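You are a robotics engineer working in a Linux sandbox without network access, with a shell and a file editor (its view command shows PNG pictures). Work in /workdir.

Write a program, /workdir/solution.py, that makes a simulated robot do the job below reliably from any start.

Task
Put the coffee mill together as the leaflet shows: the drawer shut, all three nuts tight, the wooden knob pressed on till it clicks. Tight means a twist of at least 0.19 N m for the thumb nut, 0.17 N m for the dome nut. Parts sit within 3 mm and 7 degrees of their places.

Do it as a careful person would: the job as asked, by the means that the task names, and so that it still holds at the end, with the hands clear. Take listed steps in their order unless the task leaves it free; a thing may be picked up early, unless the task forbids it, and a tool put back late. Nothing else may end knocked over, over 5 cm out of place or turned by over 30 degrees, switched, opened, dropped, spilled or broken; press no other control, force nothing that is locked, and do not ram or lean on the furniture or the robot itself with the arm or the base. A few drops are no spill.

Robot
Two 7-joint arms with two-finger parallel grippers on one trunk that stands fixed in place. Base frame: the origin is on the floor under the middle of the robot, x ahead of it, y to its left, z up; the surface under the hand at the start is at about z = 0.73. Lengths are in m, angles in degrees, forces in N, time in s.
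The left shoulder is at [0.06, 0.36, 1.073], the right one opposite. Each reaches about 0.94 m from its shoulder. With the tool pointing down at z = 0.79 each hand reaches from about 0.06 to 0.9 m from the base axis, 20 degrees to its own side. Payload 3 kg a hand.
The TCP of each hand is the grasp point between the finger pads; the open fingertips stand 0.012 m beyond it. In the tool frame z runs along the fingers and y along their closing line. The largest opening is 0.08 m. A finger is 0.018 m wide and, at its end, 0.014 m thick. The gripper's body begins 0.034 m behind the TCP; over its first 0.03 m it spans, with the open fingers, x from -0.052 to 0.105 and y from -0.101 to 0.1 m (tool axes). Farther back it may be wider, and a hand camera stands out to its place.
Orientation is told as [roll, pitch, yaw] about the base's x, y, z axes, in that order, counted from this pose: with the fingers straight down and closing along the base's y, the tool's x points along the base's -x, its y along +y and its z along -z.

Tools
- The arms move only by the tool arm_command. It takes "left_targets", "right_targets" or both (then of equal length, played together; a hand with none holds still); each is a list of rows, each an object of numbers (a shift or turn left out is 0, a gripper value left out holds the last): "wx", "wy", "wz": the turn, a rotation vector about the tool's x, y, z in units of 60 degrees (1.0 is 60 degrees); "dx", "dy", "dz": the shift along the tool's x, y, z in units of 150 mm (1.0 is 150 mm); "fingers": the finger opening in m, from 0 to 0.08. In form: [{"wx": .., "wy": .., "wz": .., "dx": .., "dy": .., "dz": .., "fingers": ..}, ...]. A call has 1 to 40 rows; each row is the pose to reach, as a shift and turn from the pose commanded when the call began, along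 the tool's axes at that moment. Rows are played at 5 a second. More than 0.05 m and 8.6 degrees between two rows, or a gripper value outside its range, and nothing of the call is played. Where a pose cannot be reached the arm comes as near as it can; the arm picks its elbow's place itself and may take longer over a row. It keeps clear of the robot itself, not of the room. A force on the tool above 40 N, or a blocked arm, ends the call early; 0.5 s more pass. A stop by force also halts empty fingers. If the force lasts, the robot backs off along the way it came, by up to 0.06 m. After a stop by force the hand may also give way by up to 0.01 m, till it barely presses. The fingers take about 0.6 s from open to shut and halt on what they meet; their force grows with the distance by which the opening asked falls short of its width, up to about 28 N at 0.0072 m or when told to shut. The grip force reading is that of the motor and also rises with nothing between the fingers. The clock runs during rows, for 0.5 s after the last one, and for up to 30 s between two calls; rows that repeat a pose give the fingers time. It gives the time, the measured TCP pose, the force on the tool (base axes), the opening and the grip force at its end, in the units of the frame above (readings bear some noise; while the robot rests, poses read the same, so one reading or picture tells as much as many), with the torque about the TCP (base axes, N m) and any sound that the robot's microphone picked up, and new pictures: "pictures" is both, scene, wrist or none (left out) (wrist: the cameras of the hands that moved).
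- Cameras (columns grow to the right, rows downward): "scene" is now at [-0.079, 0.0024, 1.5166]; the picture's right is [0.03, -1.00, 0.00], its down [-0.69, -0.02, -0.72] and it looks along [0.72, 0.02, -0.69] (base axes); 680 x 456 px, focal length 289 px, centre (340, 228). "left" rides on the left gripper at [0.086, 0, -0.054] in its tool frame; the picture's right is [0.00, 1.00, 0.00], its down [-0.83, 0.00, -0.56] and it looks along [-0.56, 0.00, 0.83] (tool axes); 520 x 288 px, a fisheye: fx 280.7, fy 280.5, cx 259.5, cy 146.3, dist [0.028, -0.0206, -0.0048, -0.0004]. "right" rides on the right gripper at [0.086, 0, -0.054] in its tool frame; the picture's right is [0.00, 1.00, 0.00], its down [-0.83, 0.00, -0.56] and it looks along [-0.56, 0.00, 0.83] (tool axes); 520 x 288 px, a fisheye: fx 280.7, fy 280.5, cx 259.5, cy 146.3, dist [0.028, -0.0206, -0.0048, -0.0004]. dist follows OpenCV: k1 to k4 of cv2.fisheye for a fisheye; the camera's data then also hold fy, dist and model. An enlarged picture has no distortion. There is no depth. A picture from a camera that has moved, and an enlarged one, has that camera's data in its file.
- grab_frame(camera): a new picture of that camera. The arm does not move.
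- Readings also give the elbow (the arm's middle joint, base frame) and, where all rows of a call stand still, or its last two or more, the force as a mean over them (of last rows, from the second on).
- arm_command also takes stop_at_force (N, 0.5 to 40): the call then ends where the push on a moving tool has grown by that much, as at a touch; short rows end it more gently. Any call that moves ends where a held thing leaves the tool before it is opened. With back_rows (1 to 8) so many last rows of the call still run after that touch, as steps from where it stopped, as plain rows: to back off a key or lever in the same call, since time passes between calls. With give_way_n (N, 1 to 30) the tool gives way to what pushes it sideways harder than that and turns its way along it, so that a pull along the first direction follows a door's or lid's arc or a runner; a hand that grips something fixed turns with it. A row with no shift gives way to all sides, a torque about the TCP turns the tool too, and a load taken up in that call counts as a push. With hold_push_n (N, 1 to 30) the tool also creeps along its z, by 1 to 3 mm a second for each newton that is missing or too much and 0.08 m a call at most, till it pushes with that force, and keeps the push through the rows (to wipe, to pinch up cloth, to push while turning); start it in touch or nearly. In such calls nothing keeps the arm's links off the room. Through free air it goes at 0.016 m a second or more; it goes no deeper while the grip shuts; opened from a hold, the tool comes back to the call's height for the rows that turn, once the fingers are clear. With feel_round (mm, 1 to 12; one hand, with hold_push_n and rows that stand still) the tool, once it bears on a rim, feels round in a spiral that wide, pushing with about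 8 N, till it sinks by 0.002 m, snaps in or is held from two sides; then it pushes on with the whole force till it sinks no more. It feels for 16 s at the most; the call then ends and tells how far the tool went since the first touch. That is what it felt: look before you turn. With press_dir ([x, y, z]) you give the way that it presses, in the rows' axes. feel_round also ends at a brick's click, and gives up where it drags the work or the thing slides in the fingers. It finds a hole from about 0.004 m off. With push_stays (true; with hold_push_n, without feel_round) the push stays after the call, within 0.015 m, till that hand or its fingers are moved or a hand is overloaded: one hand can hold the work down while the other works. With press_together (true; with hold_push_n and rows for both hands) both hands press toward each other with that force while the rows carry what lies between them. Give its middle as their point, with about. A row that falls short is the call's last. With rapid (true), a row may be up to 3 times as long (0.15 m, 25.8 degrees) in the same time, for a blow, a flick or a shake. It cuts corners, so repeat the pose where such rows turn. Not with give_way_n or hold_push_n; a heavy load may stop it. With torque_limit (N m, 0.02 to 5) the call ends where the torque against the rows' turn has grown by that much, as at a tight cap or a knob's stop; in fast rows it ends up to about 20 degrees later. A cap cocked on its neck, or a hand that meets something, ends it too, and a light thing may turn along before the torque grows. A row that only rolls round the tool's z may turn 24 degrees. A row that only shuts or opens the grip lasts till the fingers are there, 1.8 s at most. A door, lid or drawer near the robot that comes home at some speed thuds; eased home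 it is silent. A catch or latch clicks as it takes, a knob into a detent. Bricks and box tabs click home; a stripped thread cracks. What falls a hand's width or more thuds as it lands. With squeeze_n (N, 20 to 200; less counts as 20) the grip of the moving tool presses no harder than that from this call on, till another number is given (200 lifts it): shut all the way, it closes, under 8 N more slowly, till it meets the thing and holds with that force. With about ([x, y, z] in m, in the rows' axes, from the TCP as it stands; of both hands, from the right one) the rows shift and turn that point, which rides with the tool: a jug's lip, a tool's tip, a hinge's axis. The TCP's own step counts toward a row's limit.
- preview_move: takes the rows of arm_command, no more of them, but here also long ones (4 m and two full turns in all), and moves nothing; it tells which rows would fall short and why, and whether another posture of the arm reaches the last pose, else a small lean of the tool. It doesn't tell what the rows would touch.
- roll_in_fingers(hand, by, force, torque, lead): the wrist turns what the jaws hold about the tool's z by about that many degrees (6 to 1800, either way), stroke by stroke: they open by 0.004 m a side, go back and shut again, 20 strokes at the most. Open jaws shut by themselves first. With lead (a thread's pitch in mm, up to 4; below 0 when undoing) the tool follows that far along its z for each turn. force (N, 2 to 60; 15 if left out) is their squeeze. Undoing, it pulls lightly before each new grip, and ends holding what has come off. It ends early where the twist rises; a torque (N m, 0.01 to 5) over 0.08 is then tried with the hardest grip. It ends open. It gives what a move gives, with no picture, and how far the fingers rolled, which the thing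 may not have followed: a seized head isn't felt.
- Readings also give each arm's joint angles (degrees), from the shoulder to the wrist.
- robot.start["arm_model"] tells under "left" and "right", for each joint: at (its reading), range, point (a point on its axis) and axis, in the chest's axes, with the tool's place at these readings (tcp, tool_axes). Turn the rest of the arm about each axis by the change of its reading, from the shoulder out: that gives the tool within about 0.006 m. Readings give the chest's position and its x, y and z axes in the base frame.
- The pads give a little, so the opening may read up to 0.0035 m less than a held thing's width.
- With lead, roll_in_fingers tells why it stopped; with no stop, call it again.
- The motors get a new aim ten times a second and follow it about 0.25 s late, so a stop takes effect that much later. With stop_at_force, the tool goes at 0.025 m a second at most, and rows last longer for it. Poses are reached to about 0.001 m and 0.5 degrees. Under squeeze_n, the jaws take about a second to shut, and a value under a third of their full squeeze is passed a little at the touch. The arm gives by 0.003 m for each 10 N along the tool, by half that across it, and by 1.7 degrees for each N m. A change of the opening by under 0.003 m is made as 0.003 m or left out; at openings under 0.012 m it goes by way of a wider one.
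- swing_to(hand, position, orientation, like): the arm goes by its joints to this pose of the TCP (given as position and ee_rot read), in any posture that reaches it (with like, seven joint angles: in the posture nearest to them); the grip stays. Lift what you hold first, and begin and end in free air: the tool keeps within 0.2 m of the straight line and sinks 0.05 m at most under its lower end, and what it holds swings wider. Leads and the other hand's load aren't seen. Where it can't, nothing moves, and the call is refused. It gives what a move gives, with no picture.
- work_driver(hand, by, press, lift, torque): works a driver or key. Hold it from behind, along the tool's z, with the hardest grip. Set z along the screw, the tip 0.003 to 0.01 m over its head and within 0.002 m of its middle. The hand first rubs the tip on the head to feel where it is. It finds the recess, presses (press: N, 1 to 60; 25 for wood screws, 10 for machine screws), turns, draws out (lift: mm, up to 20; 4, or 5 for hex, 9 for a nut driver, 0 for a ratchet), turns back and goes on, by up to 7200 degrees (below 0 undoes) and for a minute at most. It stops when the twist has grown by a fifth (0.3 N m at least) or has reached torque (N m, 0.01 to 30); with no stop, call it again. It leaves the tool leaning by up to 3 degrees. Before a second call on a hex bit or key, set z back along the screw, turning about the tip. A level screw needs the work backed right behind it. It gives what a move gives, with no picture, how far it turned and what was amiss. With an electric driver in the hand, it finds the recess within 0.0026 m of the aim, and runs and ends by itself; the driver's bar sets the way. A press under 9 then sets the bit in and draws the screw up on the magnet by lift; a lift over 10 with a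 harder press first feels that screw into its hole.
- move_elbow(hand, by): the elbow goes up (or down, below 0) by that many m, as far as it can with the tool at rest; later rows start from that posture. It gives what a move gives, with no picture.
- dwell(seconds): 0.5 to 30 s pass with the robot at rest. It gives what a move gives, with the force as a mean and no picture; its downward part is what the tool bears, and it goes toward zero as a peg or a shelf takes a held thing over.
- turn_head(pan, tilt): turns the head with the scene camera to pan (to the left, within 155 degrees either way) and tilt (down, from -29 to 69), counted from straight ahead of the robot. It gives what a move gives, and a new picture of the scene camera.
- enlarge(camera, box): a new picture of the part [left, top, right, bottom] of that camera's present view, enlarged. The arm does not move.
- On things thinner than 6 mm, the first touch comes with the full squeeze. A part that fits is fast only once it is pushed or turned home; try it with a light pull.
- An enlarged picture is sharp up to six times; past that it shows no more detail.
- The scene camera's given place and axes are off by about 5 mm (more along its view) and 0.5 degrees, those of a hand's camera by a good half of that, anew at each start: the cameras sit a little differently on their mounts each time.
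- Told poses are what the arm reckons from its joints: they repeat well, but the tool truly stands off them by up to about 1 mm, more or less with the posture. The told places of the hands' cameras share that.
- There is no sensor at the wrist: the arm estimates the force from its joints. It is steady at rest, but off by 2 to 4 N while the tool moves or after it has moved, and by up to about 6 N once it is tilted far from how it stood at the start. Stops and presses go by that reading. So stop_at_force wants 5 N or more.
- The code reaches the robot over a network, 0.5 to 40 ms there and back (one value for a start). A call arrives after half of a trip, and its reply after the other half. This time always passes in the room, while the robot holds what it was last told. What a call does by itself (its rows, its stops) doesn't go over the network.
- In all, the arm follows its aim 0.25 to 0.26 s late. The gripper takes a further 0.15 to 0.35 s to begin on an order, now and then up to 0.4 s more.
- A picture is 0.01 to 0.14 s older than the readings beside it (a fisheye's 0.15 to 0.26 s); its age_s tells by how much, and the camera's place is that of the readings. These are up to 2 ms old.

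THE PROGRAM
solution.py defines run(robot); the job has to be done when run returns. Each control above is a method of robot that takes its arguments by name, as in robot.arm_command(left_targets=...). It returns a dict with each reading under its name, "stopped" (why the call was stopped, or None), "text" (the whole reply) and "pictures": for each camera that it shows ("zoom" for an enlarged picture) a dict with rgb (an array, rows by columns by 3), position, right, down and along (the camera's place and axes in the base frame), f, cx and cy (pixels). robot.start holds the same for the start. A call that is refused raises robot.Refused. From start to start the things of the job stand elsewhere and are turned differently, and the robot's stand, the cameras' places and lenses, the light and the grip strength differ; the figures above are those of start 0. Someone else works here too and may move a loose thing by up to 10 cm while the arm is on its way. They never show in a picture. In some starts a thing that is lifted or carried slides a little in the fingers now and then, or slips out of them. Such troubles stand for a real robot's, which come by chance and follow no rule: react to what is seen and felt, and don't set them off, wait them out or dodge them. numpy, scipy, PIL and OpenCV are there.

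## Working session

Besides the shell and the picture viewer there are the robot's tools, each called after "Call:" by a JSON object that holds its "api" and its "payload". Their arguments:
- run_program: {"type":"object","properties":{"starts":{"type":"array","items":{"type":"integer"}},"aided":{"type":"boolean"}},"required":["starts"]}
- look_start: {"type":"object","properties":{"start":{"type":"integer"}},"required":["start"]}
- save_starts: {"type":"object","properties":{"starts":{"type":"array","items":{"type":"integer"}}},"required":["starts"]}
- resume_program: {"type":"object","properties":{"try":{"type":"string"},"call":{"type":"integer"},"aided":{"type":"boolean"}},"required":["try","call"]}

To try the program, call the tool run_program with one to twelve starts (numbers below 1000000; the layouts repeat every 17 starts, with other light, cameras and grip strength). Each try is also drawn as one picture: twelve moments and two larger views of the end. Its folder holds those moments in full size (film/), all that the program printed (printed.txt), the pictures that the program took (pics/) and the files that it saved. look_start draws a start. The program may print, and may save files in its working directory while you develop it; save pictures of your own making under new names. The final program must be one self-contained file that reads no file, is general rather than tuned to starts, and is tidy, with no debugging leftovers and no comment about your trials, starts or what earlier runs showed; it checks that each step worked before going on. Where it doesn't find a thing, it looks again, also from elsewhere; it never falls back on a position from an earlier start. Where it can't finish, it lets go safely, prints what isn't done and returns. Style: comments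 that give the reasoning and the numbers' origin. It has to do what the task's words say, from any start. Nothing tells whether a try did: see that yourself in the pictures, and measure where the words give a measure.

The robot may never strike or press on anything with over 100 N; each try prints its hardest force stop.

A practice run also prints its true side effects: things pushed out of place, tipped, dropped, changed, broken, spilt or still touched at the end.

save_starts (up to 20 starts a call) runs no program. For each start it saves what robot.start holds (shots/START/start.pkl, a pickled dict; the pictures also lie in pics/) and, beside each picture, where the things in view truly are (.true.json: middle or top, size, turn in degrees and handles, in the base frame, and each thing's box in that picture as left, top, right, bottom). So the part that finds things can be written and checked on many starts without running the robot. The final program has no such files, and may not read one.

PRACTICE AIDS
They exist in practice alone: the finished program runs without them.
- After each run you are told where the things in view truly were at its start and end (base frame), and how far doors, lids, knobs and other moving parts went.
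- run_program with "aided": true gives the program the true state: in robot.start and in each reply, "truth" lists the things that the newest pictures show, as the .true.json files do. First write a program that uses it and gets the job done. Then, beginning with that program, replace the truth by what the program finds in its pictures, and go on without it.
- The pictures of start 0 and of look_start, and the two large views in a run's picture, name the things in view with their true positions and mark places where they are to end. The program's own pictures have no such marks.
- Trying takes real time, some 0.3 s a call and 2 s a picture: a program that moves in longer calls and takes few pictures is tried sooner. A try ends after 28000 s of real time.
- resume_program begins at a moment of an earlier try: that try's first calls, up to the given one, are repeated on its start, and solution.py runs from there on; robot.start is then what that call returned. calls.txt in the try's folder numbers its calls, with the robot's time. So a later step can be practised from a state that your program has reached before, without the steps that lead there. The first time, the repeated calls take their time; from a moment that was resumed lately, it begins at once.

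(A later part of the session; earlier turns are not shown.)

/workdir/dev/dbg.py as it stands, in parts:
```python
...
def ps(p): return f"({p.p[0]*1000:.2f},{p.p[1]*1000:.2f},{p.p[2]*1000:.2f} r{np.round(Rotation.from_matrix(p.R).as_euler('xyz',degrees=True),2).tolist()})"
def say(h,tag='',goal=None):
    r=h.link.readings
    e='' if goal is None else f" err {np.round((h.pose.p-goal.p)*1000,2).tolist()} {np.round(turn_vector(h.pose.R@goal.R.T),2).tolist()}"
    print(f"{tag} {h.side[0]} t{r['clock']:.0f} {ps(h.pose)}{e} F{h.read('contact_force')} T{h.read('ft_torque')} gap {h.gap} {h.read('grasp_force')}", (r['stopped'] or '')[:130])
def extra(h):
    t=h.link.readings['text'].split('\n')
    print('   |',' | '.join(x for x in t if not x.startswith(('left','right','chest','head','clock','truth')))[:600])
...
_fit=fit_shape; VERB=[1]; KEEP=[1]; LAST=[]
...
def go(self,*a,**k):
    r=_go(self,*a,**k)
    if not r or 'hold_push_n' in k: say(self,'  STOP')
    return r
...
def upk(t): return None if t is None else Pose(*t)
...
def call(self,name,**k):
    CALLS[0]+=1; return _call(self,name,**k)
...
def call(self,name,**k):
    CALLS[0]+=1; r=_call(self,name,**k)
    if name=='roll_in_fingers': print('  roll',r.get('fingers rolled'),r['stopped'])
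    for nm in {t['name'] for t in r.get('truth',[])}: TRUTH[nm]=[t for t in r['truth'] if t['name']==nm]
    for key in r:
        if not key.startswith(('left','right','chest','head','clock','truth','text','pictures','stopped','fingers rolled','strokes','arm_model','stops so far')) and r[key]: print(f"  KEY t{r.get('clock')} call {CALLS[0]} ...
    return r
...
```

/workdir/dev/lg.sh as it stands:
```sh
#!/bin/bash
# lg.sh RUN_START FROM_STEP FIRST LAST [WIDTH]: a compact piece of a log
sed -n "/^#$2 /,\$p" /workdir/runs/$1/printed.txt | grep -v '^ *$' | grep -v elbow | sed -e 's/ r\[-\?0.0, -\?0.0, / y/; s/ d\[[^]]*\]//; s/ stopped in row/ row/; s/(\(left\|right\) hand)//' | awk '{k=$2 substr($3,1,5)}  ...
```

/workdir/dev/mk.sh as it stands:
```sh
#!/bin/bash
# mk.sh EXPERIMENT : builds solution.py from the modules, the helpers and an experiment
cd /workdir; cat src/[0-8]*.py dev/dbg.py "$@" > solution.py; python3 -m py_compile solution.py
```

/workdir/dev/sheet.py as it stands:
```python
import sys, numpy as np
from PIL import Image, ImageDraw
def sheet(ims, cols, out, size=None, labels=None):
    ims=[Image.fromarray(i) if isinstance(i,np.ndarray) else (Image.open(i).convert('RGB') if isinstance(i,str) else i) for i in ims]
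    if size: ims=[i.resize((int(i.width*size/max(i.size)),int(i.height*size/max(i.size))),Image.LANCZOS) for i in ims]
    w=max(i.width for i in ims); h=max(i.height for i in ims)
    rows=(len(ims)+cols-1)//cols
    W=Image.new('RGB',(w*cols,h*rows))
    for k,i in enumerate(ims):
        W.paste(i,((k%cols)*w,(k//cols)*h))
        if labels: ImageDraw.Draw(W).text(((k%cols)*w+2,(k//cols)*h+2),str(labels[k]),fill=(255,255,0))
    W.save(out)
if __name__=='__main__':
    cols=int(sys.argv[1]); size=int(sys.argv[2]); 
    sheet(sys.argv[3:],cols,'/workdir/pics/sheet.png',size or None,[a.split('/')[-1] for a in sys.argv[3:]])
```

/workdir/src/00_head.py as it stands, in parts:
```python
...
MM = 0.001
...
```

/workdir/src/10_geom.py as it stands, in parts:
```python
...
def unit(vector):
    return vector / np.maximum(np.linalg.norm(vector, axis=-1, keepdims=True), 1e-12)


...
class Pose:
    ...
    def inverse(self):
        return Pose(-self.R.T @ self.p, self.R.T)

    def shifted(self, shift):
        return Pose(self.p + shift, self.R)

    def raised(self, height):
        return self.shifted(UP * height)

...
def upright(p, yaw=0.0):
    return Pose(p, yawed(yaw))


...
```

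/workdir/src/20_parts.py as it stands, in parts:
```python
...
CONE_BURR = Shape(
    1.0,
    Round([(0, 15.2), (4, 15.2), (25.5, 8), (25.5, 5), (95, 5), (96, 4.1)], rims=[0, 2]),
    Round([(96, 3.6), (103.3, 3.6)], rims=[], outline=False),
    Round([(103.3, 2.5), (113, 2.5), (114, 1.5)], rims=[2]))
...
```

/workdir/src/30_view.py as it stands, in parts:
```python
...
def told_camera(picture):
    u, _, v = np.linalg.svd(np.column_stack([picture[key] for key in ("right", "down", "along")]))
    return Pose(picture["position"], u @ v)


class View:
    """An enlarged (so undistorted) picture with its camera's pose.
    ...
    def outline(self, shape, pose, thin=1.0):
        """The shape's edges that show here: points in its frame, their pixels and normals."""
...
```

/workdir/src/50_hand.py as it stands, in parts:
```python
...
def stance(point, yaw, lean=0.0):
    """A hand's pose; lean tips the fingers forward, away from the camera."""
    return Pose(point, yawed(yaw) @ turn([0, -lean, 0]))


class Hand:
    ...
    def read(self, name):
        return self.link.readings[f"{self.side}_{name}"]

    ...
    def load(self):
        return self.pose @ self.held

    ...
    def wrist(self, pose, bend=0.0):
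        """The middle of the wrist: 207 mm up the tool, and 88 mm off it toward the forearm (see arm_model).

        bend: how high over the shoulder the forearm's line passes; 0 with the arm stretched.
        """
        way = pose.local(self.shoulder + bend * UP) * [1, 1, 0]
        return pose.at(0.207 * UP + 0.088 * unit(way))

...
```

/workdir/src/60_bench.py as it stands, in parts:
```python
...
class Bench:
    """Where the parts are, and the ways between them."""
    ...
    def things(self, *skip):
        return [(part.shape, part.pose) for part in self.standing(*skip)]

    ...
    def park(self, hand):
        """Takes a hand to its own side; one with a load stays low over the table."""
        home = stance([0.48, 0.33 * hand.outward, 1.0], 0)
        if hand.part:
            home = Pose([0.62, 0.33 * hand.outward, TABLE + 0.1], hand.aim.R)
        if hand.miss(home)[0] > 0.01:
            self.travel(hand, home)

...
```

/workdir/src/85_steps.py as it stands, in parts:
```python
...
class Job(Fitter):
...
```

```bash
cd /workdir; dev/lg.sh 040_start12 14 1 90 170 | grep -v "STOP" | uniq | cut -c1-150; grep -c . runs/040_start12/printed.txt; for r in 032_start15 033_start0 033_start1 033_start2 033_start3 033_start4; do echo $r; dev/lg.sh $r 13 1 60 130 | grep -E "crank|roll|dome nut" | grep -v "roll 80.0 None" | tail -7; done
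```

```text
#14 pressing the knob on
  fit[203] case (647.67,54.92,729.06 y-9.38]) sup[0.99, 0.82]
  fit[205] crank (647.35,54.18,888.85 r[4.16, 0.54, -8.48]) sup[0.68, 0.77]
  take wooden knob right t2184 (796.51,-191.23,760.00 y27.91])
  fit[206] knob (796.09,-190.82,729.59 y0.0]) sup[0.77, 0.83]
  fit[208] knob (795.52,-191.00,730.39 y0.0]) sup[0.87]
  taken gap 0.0258 45.1
  fit[209] case (647.99,55.62,728.90 y-9.24]) sup[0.9]
  load[210] wooden knob seen d [-0.77, 0.07, 0.94] [-0.11, -0.14, -0.0] [0.78, 0.41] across 0.54   gap 0.0258
  lowered wooden knob: 16.48 above, F [0.8, -1.0, 1.5]
  lowered wooden knob: 16.48 above, F [-1.0, -1.8, 0.9]
  lowered wooden knob: 16.28 above, F [-0.4, 0.6, 2.5]
  lowered wooden knob: 16.58 above, F [-0.5, -1.3, 2.7]
  lowered wooden knob: 16.58 above, F [-1.5, 0.8, 1.6]
  lowered wooden knob: 16.98 above, F [-1.2, -0.7, 2.3]
  lowered wooden knob: 16.98 above, F [-1.4, -0.1, 2.6]
  lowered wooden knob: 16.79 above, F [-1.0, -0.1, 3.2]
  lowered wooden knob: 16.98 above, F [-1.1, -0.7, 2.6]
  lowered wooden knob: 17.29 above, F [0.9, -0.5, 1.7]
  lowered wooden knob: 16.88 above, F [0.1, -0.7, 1.7]
  lowered wooden knob: 16.39 above, F [-1.5, -0.6, 1.0]
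  lowered wooden knob: 16.18 above, F [-0.4, -0.6, 2.0]
Trying again: the wooden knob did not go in as it was held.
  RECOVER t2305 call 1228
  load[212] wooden knob seen d [-10.5, -0.5, 3.56] [-0.53, 17.17, 0.58] [0.57, 0.75] across 6.90 SLID  gap 0.0255
  lowered wooden knob: 1.92 above, F [-4.3, -2.1, 7.1]
  fit[213] case (647.58,54.99,729.00 y-9.33]) sup[1.0, 0.76]
  fit[215] crank (646.79,53.83,890.33 r[3.43, -0.18, -7.37]) sup[0.49, 0.63]
  take wooden knob right t2332 (795.94,-191.07,760.00 y27.93])
  fit[216] knob (791.92,-193.89,729.71 y0.01]) sup[0.77, 0.85]
  taken gap 0.0255 45.3
  fit[219] case (647.87,55.81,728.95 y-9.3]) sup[0.95]
  load[220] wooden knob seen d [-0.64, -0.03, 0.52] [-0.43, 0.33, -0.01] [0.84, 0.73] across 0.42   gap 0.0255
  lowered wooden knob: -1.78 above, F [-1.2, -1.6, 4.9]
  KEY t2378.8 call 1269 heard snap
  fit[221] knob (635.42,-40.40,895.21 y-0.0]) sup[0.74]
  fit[222] case (647.46,55.57,729.19 y-9.16]) sup[0.95, 0.73]
  fit[224] knob (635.30,-38.60,893.93 y53.81]) sup[0.79, 0.61]
   T wooden knob [0.636, -0.039, 0.914] yaw 62.0 tilt 2 [0.894, 0.935]
   T mill case [0.648, 0.055, 0.78] yaw -9.0 tilt 0 [0.73, 0.831]
== state 14 call 1283 t 2399.1 cpu 165
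#15 checking that the drawer is still shut
  fit[225] case (649.79,55.05,729.45 y-9.48]) sup[0.76, 0.81, 0.85]
  fit[227] drawer (586.12,65.27,739.78 y-9.14]) sup[0.89, 0.87, 0.98]
== state 15 call 1296 t 2413.6 cpu 167
   T dome nut [0.648, 0.052, 0.908] yaw 174.0 tilt 2 [0.896, 0.92]
   T mill drawer [0.627, 0.059, 0.763] yaw -9.0 tilt 0 [0.74, 0.786]
   T cone burr [0.648, 0.054, 0.85] yaw -14.0 tilt 2 [0.793, 0.908]
   T mill case [0.648, 0.055, 0.78] yaw -9.0 tilt 0 [0.73, 0.831]
   T copper hopper [0.648, 0.055, 0.838] yaw 216.0 tilt 0 [0.815, 0.862]
   T crank [0.642, 0.008, 0.9] yaw -8.0 tilt 2 [0.885, 0.915]
   T thumb nut [0.689, -0.002, 0.831] yaw 143.0 tilt 0 [0.82, 0.842]
   T thumb nut [0.607, 0.113, 0.831] yaw -3.0 tilt 0 [0.82, 0.842]
   T steel collar [0.648, 0.053, 0.883] yaw 37.0 tilt 1 [0.878, 0.888]
   T ring burr [0.648, 0.056, 0.811] yaw -18.0 tilt 0 [0.799, 0.823]
   T brass bush [0.648, 0.054, 0.864] yaw 81.0 tilt 1 [0.857, 0.87]
   T wooden knob [0.636, -0.039, 0.914] yaw 62.0 tilt 2 [0.894, 0.935]
   T setting ring [0.648, 0.054, 0.874] yaw 10.0 tilt 1 [0.87, 0.878]
SUMMARY True #0:0 #1:104 #2:167 #3:218 #4:270 #5:324 #6:374 [the hopper was not where it should be] #7:497 #8:844 #9:1204 #10:1298 #11:1339 #12:1388 #
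583
032_start15
   T crank [0.649, -0.005, 0.902] yaw 0.0 tilt 0 [0.889, 0.916]
  roll 11.0 the twist at the wrist rose to the torque asked for
   T dome nut [0.651, 0.04, 0.908] yaw -46.0 tilt 0 [0.896, 0.92]
   T crank [0.65, -0.005, 0.902] yaw -1.0 tilt 0 [0.888, 0.915]
  fit[46] crank (651.44,38.94,887.64 r[1.01, -1.61, -1.1]) sup[0.87, 0.74]
   T dome nut [0.65, 0.038, 0.908] yaw -46.0 tilt 1 [0.896, 0.92]
  fit[48] crank (651.38,38.90,887.44 r[0.95, -1.22, -1.12]) sup[0.86, 0.78]
033_start0
033_start1
033_start2
033_start3
033_start4
```

```bash
cd /workdir; ls runs/040_start3/v14[5-9]* runs/040_start3/v16[5-8]* runs/040_start12/v20[3-5]*; python3 dev/sheet.py 3 520 runs/040_start3/v147* runs/040_start3/v148* runs/040_start3/v156* runs/040_start3/v167* runs/040_start12/v205* runs/040_start12/v149*
```

```text
runs/040_start12/v203_case.jpg
runs/040_start12/v204_case.jpg
runs/040_start12/v205_crank.jpg
runs/040_start3/v145_case.jpg
runs/040_start3/v146_case.jpg
runs/040_start3/v147_cone.jpg
runs/040_start3/v148_cone.jpg
runs/040_start3/v149_dome.jpg
runs/040_start3/v165_case.jpg
runs/040_start3/v166_case.jpg
runs/040_start3/v167_crank.jpg
runs/040_start3/v168_recover.jpg
```

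View /workdir/pics/sheet.png

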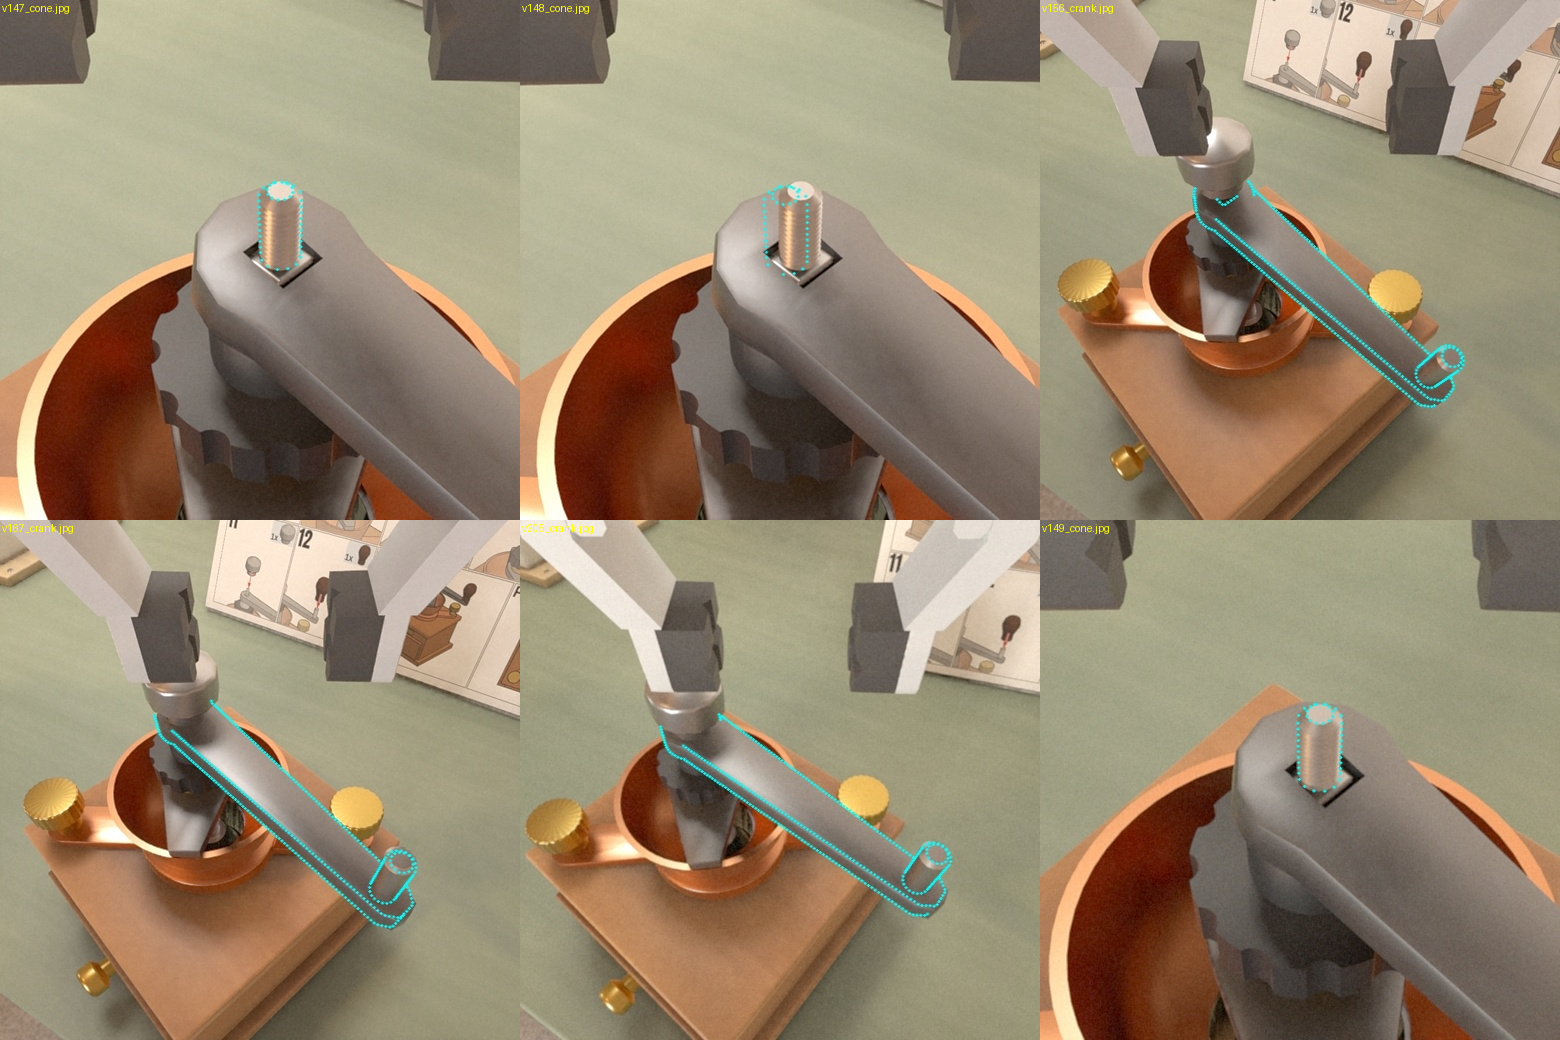

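```bash
cd /workdir; cat dev/c3.py dev/off.py; ls runs/040_start3/pics | sed -n '1,5p;215,260p' | tr '\n' ' '; sed -n 728,750p runs/040_start3/calls.txt; cat runs/040_start3/pics/$(ls runs/040_start3/pics | grep json | sed -n 100p) | head -c 900
```

```text
exec(open('/workdir/dev/off.py').read())
import os; os.chdir('/workdir/pics'); VERB[0]=0
def views_of(run,state,side=1,first=0):
    st=pickle.load(open(f'/workdir/runs/{run}/state_{state}.pkl','rb'))
    eye=upk(st['hands'][side][0]); told=upk(st['hands'][side][5])
    for f in sorted(glob.glob(f'/workdir/runs/{run}/pics/*_zoom.json')):
        n=int(os.path.basename(f)[:-10].split('_')[0])
        if n<first: continue
        j=json.load(open(f)); j['rgb']=None
        cam=told_camera(j)@told.inverse()@eye
        yield n,j,cam,f[:-4]+'png',st
SQUARE=Shape(0.35,slab(3.1,96,102.8),Round([(102.8,2.5),(114,2.5)],rims=[],outline=False))
if __name__=='__main__':
  for run,state,first in (('030_start15',8,406),('030_start0',9,681)):
    vs=[]
    for n,j,cam,png,st in views_of(run,state,1,first):
        cone=upk(st['parts'][0][0])@upk(st['parts'][3][0]); tip=cone.at([0,0,0.099])
        s=cam.local(tip); 
        if s[2]>0.2 or s[2]<0 or j['f']<800: continue
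        j['rgb']=cv2.imread(png)[...,::-1].copy(); v=View(j,cam)
        if np.linalg.norm(v.project(tip)-np.array(j['rgb'].shape[1::-1])/2)<40: vs.append((n,v))
    print(run,[n for n,_ in vs],vs[0][1].rgb.shape,vs[0][1].f)
    for k in range(0,len(vs)-1,2):
        V=[v for _,v in vs[k:k+2]]
        f0=_fit(V,CONE_BURR,cone,(2,2,.5,0,0,0),2)
        yaws=np.arange(-45,45,3.)
        sc=[np.mean([v.match(SQUARE,upright(f0.pose.p,y),grid([-.3,0,.3],[-.3,0,.3],[-.3,0,.3])*MM,0.12*MM).max() for v in V]) for y in yaws]
        y=yaws[np.argmax(sc)]
        f=_fit(V,SQUARE,upright(f0.pose.p,y),(.3,.3,.5,0,0,10),0.5)
        fs=[_fit(V,SQUARE,upright(f0.pose.p,y),(.3,.3,.5,0,0,20),0.8) for y in range(-45,45,10)]
        print(vs[k][0],'best',y,np.round(max(sc),2),'2nd',np.round(max(s for s,a in zip(sc,yaws) if abs(wrap(a-y,90))>12),2),'fit',ps(f.pose),np.round(f.support,2),[(round(wrap(g.pose.yaw,90)),round(np.mean(g.support),2)) for g in fs])
# offline: the modules and helpers with a fake robot
import sys,glob,pickle,types
exec(''.join(open(f).read() for f in sorted(glob.glob('/workdir/src/[0-9]*.py')))+open('/workdir/dev/dbg.py').read())
import json
def fake(start):
    r=types.SimpleNamespace(); r.start=pickle.load(open(f'/workdir/shots/{start}/start.pkl','rb'))
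    T={}
    for f in glob.glob(f'/workdir/shots/{start}/pics/*.true.json')+glob.glob(f'/workdir/shots/{start}/*.true.json'):
        d=json.load(open(f)); d=d if isinstance(d,list) else d.get('things',d)
        for t in d: T[(t['name'],tuple(t['centre']))]=t
    r.start['truth']=list(T.values()); return r
000_left.json 000_left.png 000_right.json 000_right.png 000_scene.json 187_zoom.json 187_zoom.png 190_zoom.json 190_zoom.png 193_zoom.json 193_zoom.png 195_zoom.json 195_zoom.png 203_zoom.json 203_zoom.png 204_zoom.json 204_zoom.png 209_zoom.json 209_zoom.png 212_zoom.json 212_zoom.png 214_zoom.json 214_zoom.png 217_zoom.json 217_zoom.png 219_zoom.json 219_zoom.png 221_zoom.json 221_zoom.png 233_zoom.json 233_zoom.png 234_zoom.json 234_zoom.png 244_zoom.json 244_zoom.png 249_zoom.json 249_zoom.png 251_zoom.json 251_zoom.png 253_zoom.json 253_zoom.png 260_zoom.json 260_zoom.png 267_zoom.json 267_zoom.png 275_zoom.json 275_zoom.png 282_zoom.json 282_zoom.png 290_zoom.json 290_zoom.png 728 1301.1 s enlarge
729 1308.0 s arm_command
730 1308.0 s enlarge
731 1308.1 s enlarge
732 1310.4 s arm_command
733 1310.4 s enlarge
734 1310.5 s enlarge
735 1319.1 s arm_command
736 1319.1 s enlarge
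737 1321.9 s arm_command
738 1321.9 s enlarge
739 1324.1 s arm_command
740 1324.1 s enlarge
741 1325.9 s arm_command
742 1326.8 s arm_command
743 1327.8 s arm_command
744 1328.7 s arm_command
745 1329.6 s arm_command
746 1330.5 s arm_command
747 1332.6 s arm_command
748 1333.5 s arm_command
749 1334.4 s arm_command
750 1342.3 s arm_command
{"position": [0.7106, 0.0658, 0.9153], "right": [0.088, -0.9961, -0.0033], "down": [-0.8264, -0.0749, 0.558], "along": [-0.5561, -0.0464, -0.8299], "f": 264.1, "cx": 149.7, "cy": 264.5, "age_s": 0.229}
```

```bash
cd /workdir; cat >> dev/off.py <<'E'
def state(run,k):
    st=pickle.load(open(f'/workdir/runs/{run}/state_{k}.pkl','rb')); B=Bench()
    for i,(p,(a,b,c,d)) in enumerate(zip(B.parts,st['parts'])):
        p.place,p.held,p.base,p.done=upk(a),b,B.case if c else None,d; p.lost=a is None
        if 'more' in st: p.lost,p.goal=st['more'][i][0],upk(st['more'][i][1])
    return st,B
def pic(run,n,st,side=1,screens=()):
    f=f'/workdir/runs/{run}/pics/{n:03d}_zoom.json'; j=json.load(open(f)); j['rgb']=cv2.imread(f[:-4]+'png')[...,::-1].copy()
    return View(j,told_camera(j)@upk(st['hands'][side][5]).inverse()@upk(st['hands'][side][0]),screens)
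def show(rows,name='sheet',cols=4,size=400):
    ims=[]
    for v,items,tag in rows:
        im=(255*(v.rgb/255.)**0.7).astype(np.uint8).copy()
        for sh,po in items:
            _,px,n=v.outline(sh,po)
            for p in px: cv2.circle(im,tuple(np.round(p*16).astype(int)),12,(0,255,255),-1,cv2.LINE_AA,4)
        im=cv2.resize(im[::-1,::-1,::-1].copy(),(size,size),interpolation=cv2.INTER_AREA); cv2.putText(im,tag,(4,14),0,0.45,(0,255,255),1); ims.append(im)
    while len(ims)%cols: ims.append(0*ims[0])
    cv2.imwrite(f'/workdir/pics/{name}.png',np.vstack([np.hstack(ims[i:i+cols]) for i in range(0,len(ims),cols)]))
E
cat > dev/c4.py <<'E'
exec(open('/workdir/dev/off.py').read())
VERB[0]=0
run='040_start3'; st,B=state(run,12)
V=[pic(run,n,st,1,B.things(B.cone_burr)) for n in (731,734)]
for v in V: print(ps(v.camera))
rows=[]
for p in ([646.96,25.64,791.51],[645.3,26.0,793.2]):
    f=_fit(V,CONE_BURR,upright(np.array(p)*MM),(2,2,.5,0,0,0),2); print(ps(f.pose),f.support)
    rows+=[(v,[(CONE_BURR,upright(np.array(p)*MM))],str(p)) for v in V]
show(rows,cols=2,size=520)
E
OMP_NUM_THREADS=1 python3 dev/c4.py
```

```text
Traceback (most recent call last):
  File "/workdir/dev/c4.py", line 4, in <module>
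    V=[pic(run,n,st,1,B.things(B.cone_burr)) for n in (731,734)]
       ~~~^^^^^^^^^^^^^^^^^^^^^^^^^^^^^^^^^^
  File "<string>", line 19, in pic
FileNotFoundError: [Errno 2] No such file or directory: '/workdir/runs/040_start3/pics/731_zoom.json'
```

View /workdir/pics/sheet.png

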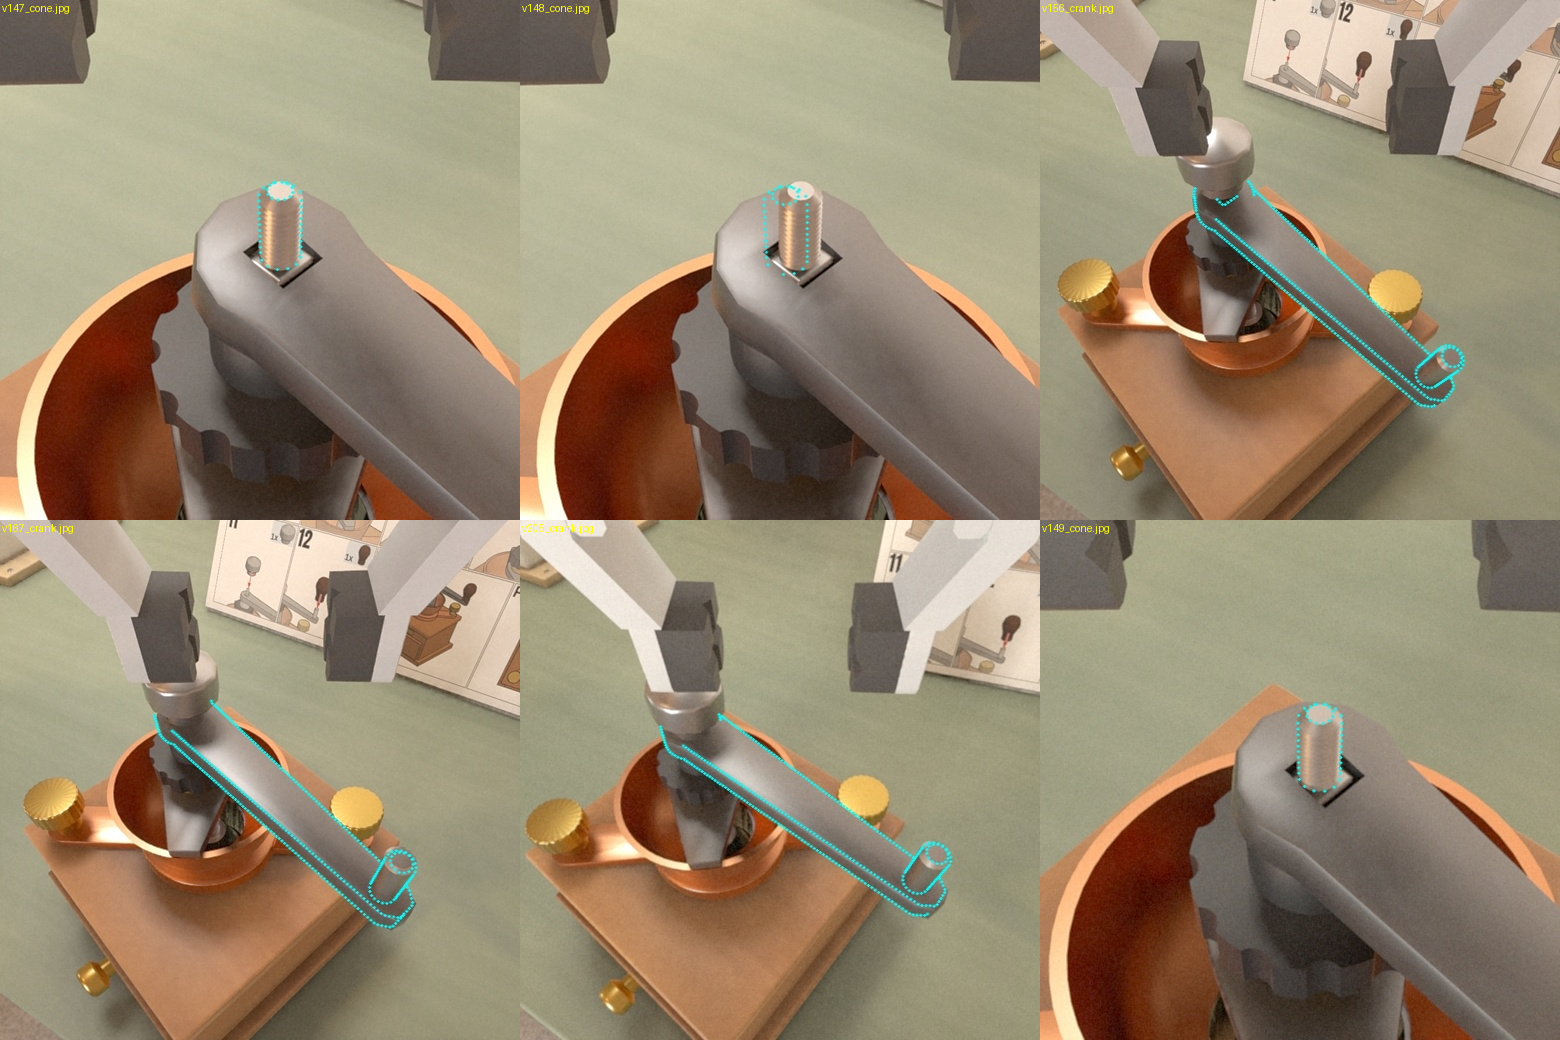

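```bash
cd /workdir; cat > dev/x19.py <<'E'
def run(robot):
    J=Job(robot); h=J.left
    J.bench.park(J.right)
    def tell(tag):
        say(h,tag); print('    aim',ps(h.aim),h.read('joint angles')); extra(h)
    a=stance([0.5886,0.0948,0.9746],45,-36); b=stance([0.7159,-0.0325,0.9746],45,-36)
    h.go(a,rest=2); tell('a')
    h.go(b,rest=4); tell('b')
    h.go(h.aim.raised(0.03),stride=10*MM); tell('up')
    h.go(h.aim.raised(0.015)); tell('up')
    h.go(a.raised(h.aim.p[2]-a.p[2]),a,rest=4); tell('back')
    h.go(a,rest=4); tell('back')
    h.go(b,rest=4); tell('b')
    h.go(h.aim.raised(0.03),stride=10*MM); tell('up')
    h.aim=h.pose
    h.go(h.aim.shifted(0.04*unit(h.shoulder-h.wrist(h.aim))),stride=10*MM); tell('in')
    r=h.link.call('arm_command',left_targets=h.rows([h.aim]*4)); print(r['text'])
E
dev/mk.sh dev/x19.py
```

```text
(no output)
```

Call:
{"api": "run_program", "payload": {"starts": [3], "aided": true}}

```text
start 3: the program ran to its end; ended at 22 s after 11 calls; force stops 0; side effects: none; picture: runs/041_start3/film.png
truly, at the start (base frame, m): mill case middle [0.776, -0.028, 0.78], turned -107.0 degrees; mill drawer middle [0.671, 0.177, 0.753], turned -86.0 degrees; ring burr middle [0.633, -0.186, 0.742], turned -76.0 degrees; cone burr middle [0.599, -0.295, 0.787], turned -102.0 degrees; copper hopper middle [0.821, 0.211, 0.753], turned -76.0 degrees; brass bush middle [0.711, -0.175, 0.736], turned -94.0 degrees; setting ring middle [0.71, -0.275, 0.734], turned -95.0 degrees; steel collar middle [0.565, -0.221, 0.735], turned -122.0 degrees; crank middle [0.795, -0.213, 0.743], turned -94.0 degrees; thumb nut middle [0.613, 0.286, 0.741], turned -89.0 degrees; thumb nut middle [0.702, 0.339, 0.741],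 turned -82.0 degrees; dome nut middle [0.773, -0.402, 0.741], turned -115.0 degrees; wooden knob middle [0.887, -0.171, 0.75], turned -86.0 degrees; leaflet middle [1.019, 0.025, 0.863], turned -92.0 degrees; black plug middle [0.778, 0.486, 0.736], turned -90.0 degrees
truly, at the end (base frame, m): mill case middle [0.776, -0.028, 0.78], turned -107.0 degrees; mill drawer middle [0.671, 0.177, 0.753], turned -86.0 degrees; ring burr middle [0.633, -0.186, 0.742], turned -76.0 degrees; cone burr middle [0.599, -0.295, 0.787], turned -102.0 degrees; copper hopper middle [0.821, 0.211, 0.753], turned -76.0 degrees; brass bush middle [0.711, -0.175, 0.736], turned -94.0 degrees; setting ring middle [0.71, -0.275, 0.734], turned -95.0 degrees; steel collar middle [0.565, -0.221, 0.735], turned -122.0 degrees; crank middle [0.795, -0.213, 0.743], turned -94.0 degrees; thumb nut middle [0.613, 0.286, 0.741], turned -89.0 degrees; thumb nut middle [0.702, 0.339, 0.741], turned -82.0 degrees; dome nut middle [0.773, -0.402, 0.741], turned -115.0 degrees; wooden knob middle [0.887, -0.171, 0.75], turned -86.0 degrees; leaflet middle [1.019, 0.025, 0.863], turned -92.0 degrees
 | 
b l t9 (714.60,-31.30,975.50 r[-0.3, 35.8, 45.0]) F[-0.4, -0.2, -0.9] T[0.17, 0.23, 0.29] gap 0.08 0.1 
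    aim (715.90,-32.50,974.60 r[0.0, 36.0, 45.0]) [9.0, 76.4, 59.5, 25.0, -21.9, 98.4, 78.2]
   | 
up l t10 (714.50,-31.40,975.50 r[-0.3, 35.8, 45.0]) F[-0.4, -0.3, -0.6] T[0.14, 0.24, 0.27] gap 0.08 0.0 
    aim (714.50,-31.40,975.50 r[-0.3, 35.8, 45.0]) [8.3, 76.0, 59.7, 26.5, -21.8, 97.8, 78.5]
   | 
up l t11 (712.50,-30.40,988.60 r[-0.1, 35.7, 45.1]) F[-0.2, 0.9, -2.3] T[-0.17, 0.2, 0.33] gap 0.08 0.0 
    aim (714.50,-31.40,990.50 r[-0.3, 35.8, 45.0]) [9.0, 70.2, 45.6, 30.9, -7.6, 96.0, 76.6]
   | 
back l t14 (588.60,95.00,974.10 r[-0.2, 36.1, 44.7]) F[0.8, 1.2, -0.9] T[0.08, 0.28, 0.32] gap 0.08 0.0 
    aim (588.60,94.80,974.60 r[0.0, 36.0, 45.0]) [-27.3, 33.6, 52.1, 104.0, 7.8, 68.7, 64.1]
   | 
back l t15 (588.60,95.00,974.10 r[-0.2, 36.1, 44.7]) F[0.8, 1.1, -0.9] T[0.08, 0.29, 0.31] gap 0.08 0.0 
    aim (588.60,94.80,974.60 r[0.0, 36.0, 45.0]) [-27.3, 33.6, 52.1, 104.0, 7.8, 68.7, 64.1]
   | 
b l t18 (713.80,-32.60,974.30 r[-0.4, 36.0, 44.8]) F[-0.9, 0.9, -1.6] T[0.01, 0.07, 0.41] gap 0.08 0.1 
    aim (715.90,-32.50,974.60 r[0.0, 36.0, 45.0]) [13.2, 70.9, 33.8, 27.1, 2.8, 96.6, 73.6]
   | 
up l t19 (713.80,-32.60,974.30 r[-0.4, 36.0, 44.8]) F[-0.9, 0.9, -1.6] T[0.01, 0.09, 0.4] gap 0.08 0.0 
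    aim (713.80,-32.60,974.30 r[-0.4, 36.0, 44.8]) [13.2, 70.9, 33.8, 27.1, 2.8, 96.6, 73.6]
   | 
in l t20 (677.30,-17.90,969.70 r[-0.4, 35.9, 44.8]) F[1.3, 0.1, -0.2] T[0.1, 0.24, 0.35] gap 0.08 0.0 
    aim (676.78,-18.15,969.72 r[-0.4, 36.0, 44.8]) [-0.2, 53.4, 38.9, 65.5, 4.1, 79.2, 72.3]
   | 
clock: 21.7
left_position: [0.6771, -0.0182, 0.9698]
left_ee_rot: [-0.3, 36.0, 44.8]
left_contact_force: [1.4, -0.1, -0.4]
left_mean force: [1.35, -0.12, -0.33]
left_ft_torque: [0.05, 0.32, 0.29]
left_finger_gap: 0.08
left_grasp_force: 0.0
left_joint angles: [-0.1, 53.5, 38.9, 65.3, 4.2, 79.4, 72.3]
left_elbow: [0.352, 0.3089, 1.2091]
right_position: [0.4801, -0.33, 0.9999]
right_ee_rot: [0.0, 0.0, 0.0]
right_contact_force: [-2.1, -1.6, -2.3]
right_mean force: [-2.28, -1.62, -2.28]
right_ft_torque: [0.23, -0.17, 0.01]
right_finger_gap: 0.08
right_grasp_force: 0.1
right_joint angles: [3.5, -16.3, 0.5, 147.8, 0.2, 48.4, 3.9]
right_elbow: [0.0511, -0.3598, 1.3992]
left joints allow a turn about the tool's z of: [300.0, -50.0]
chest position: [-0.0001, -0.0002, 1.0731]
chest axes: [[1.0, 0.0, 0.0], [0.0, 1.0, 0.0], [0.0, 0.0, 1.0]]
head pan, tilt: [0.0, 44.5]
```

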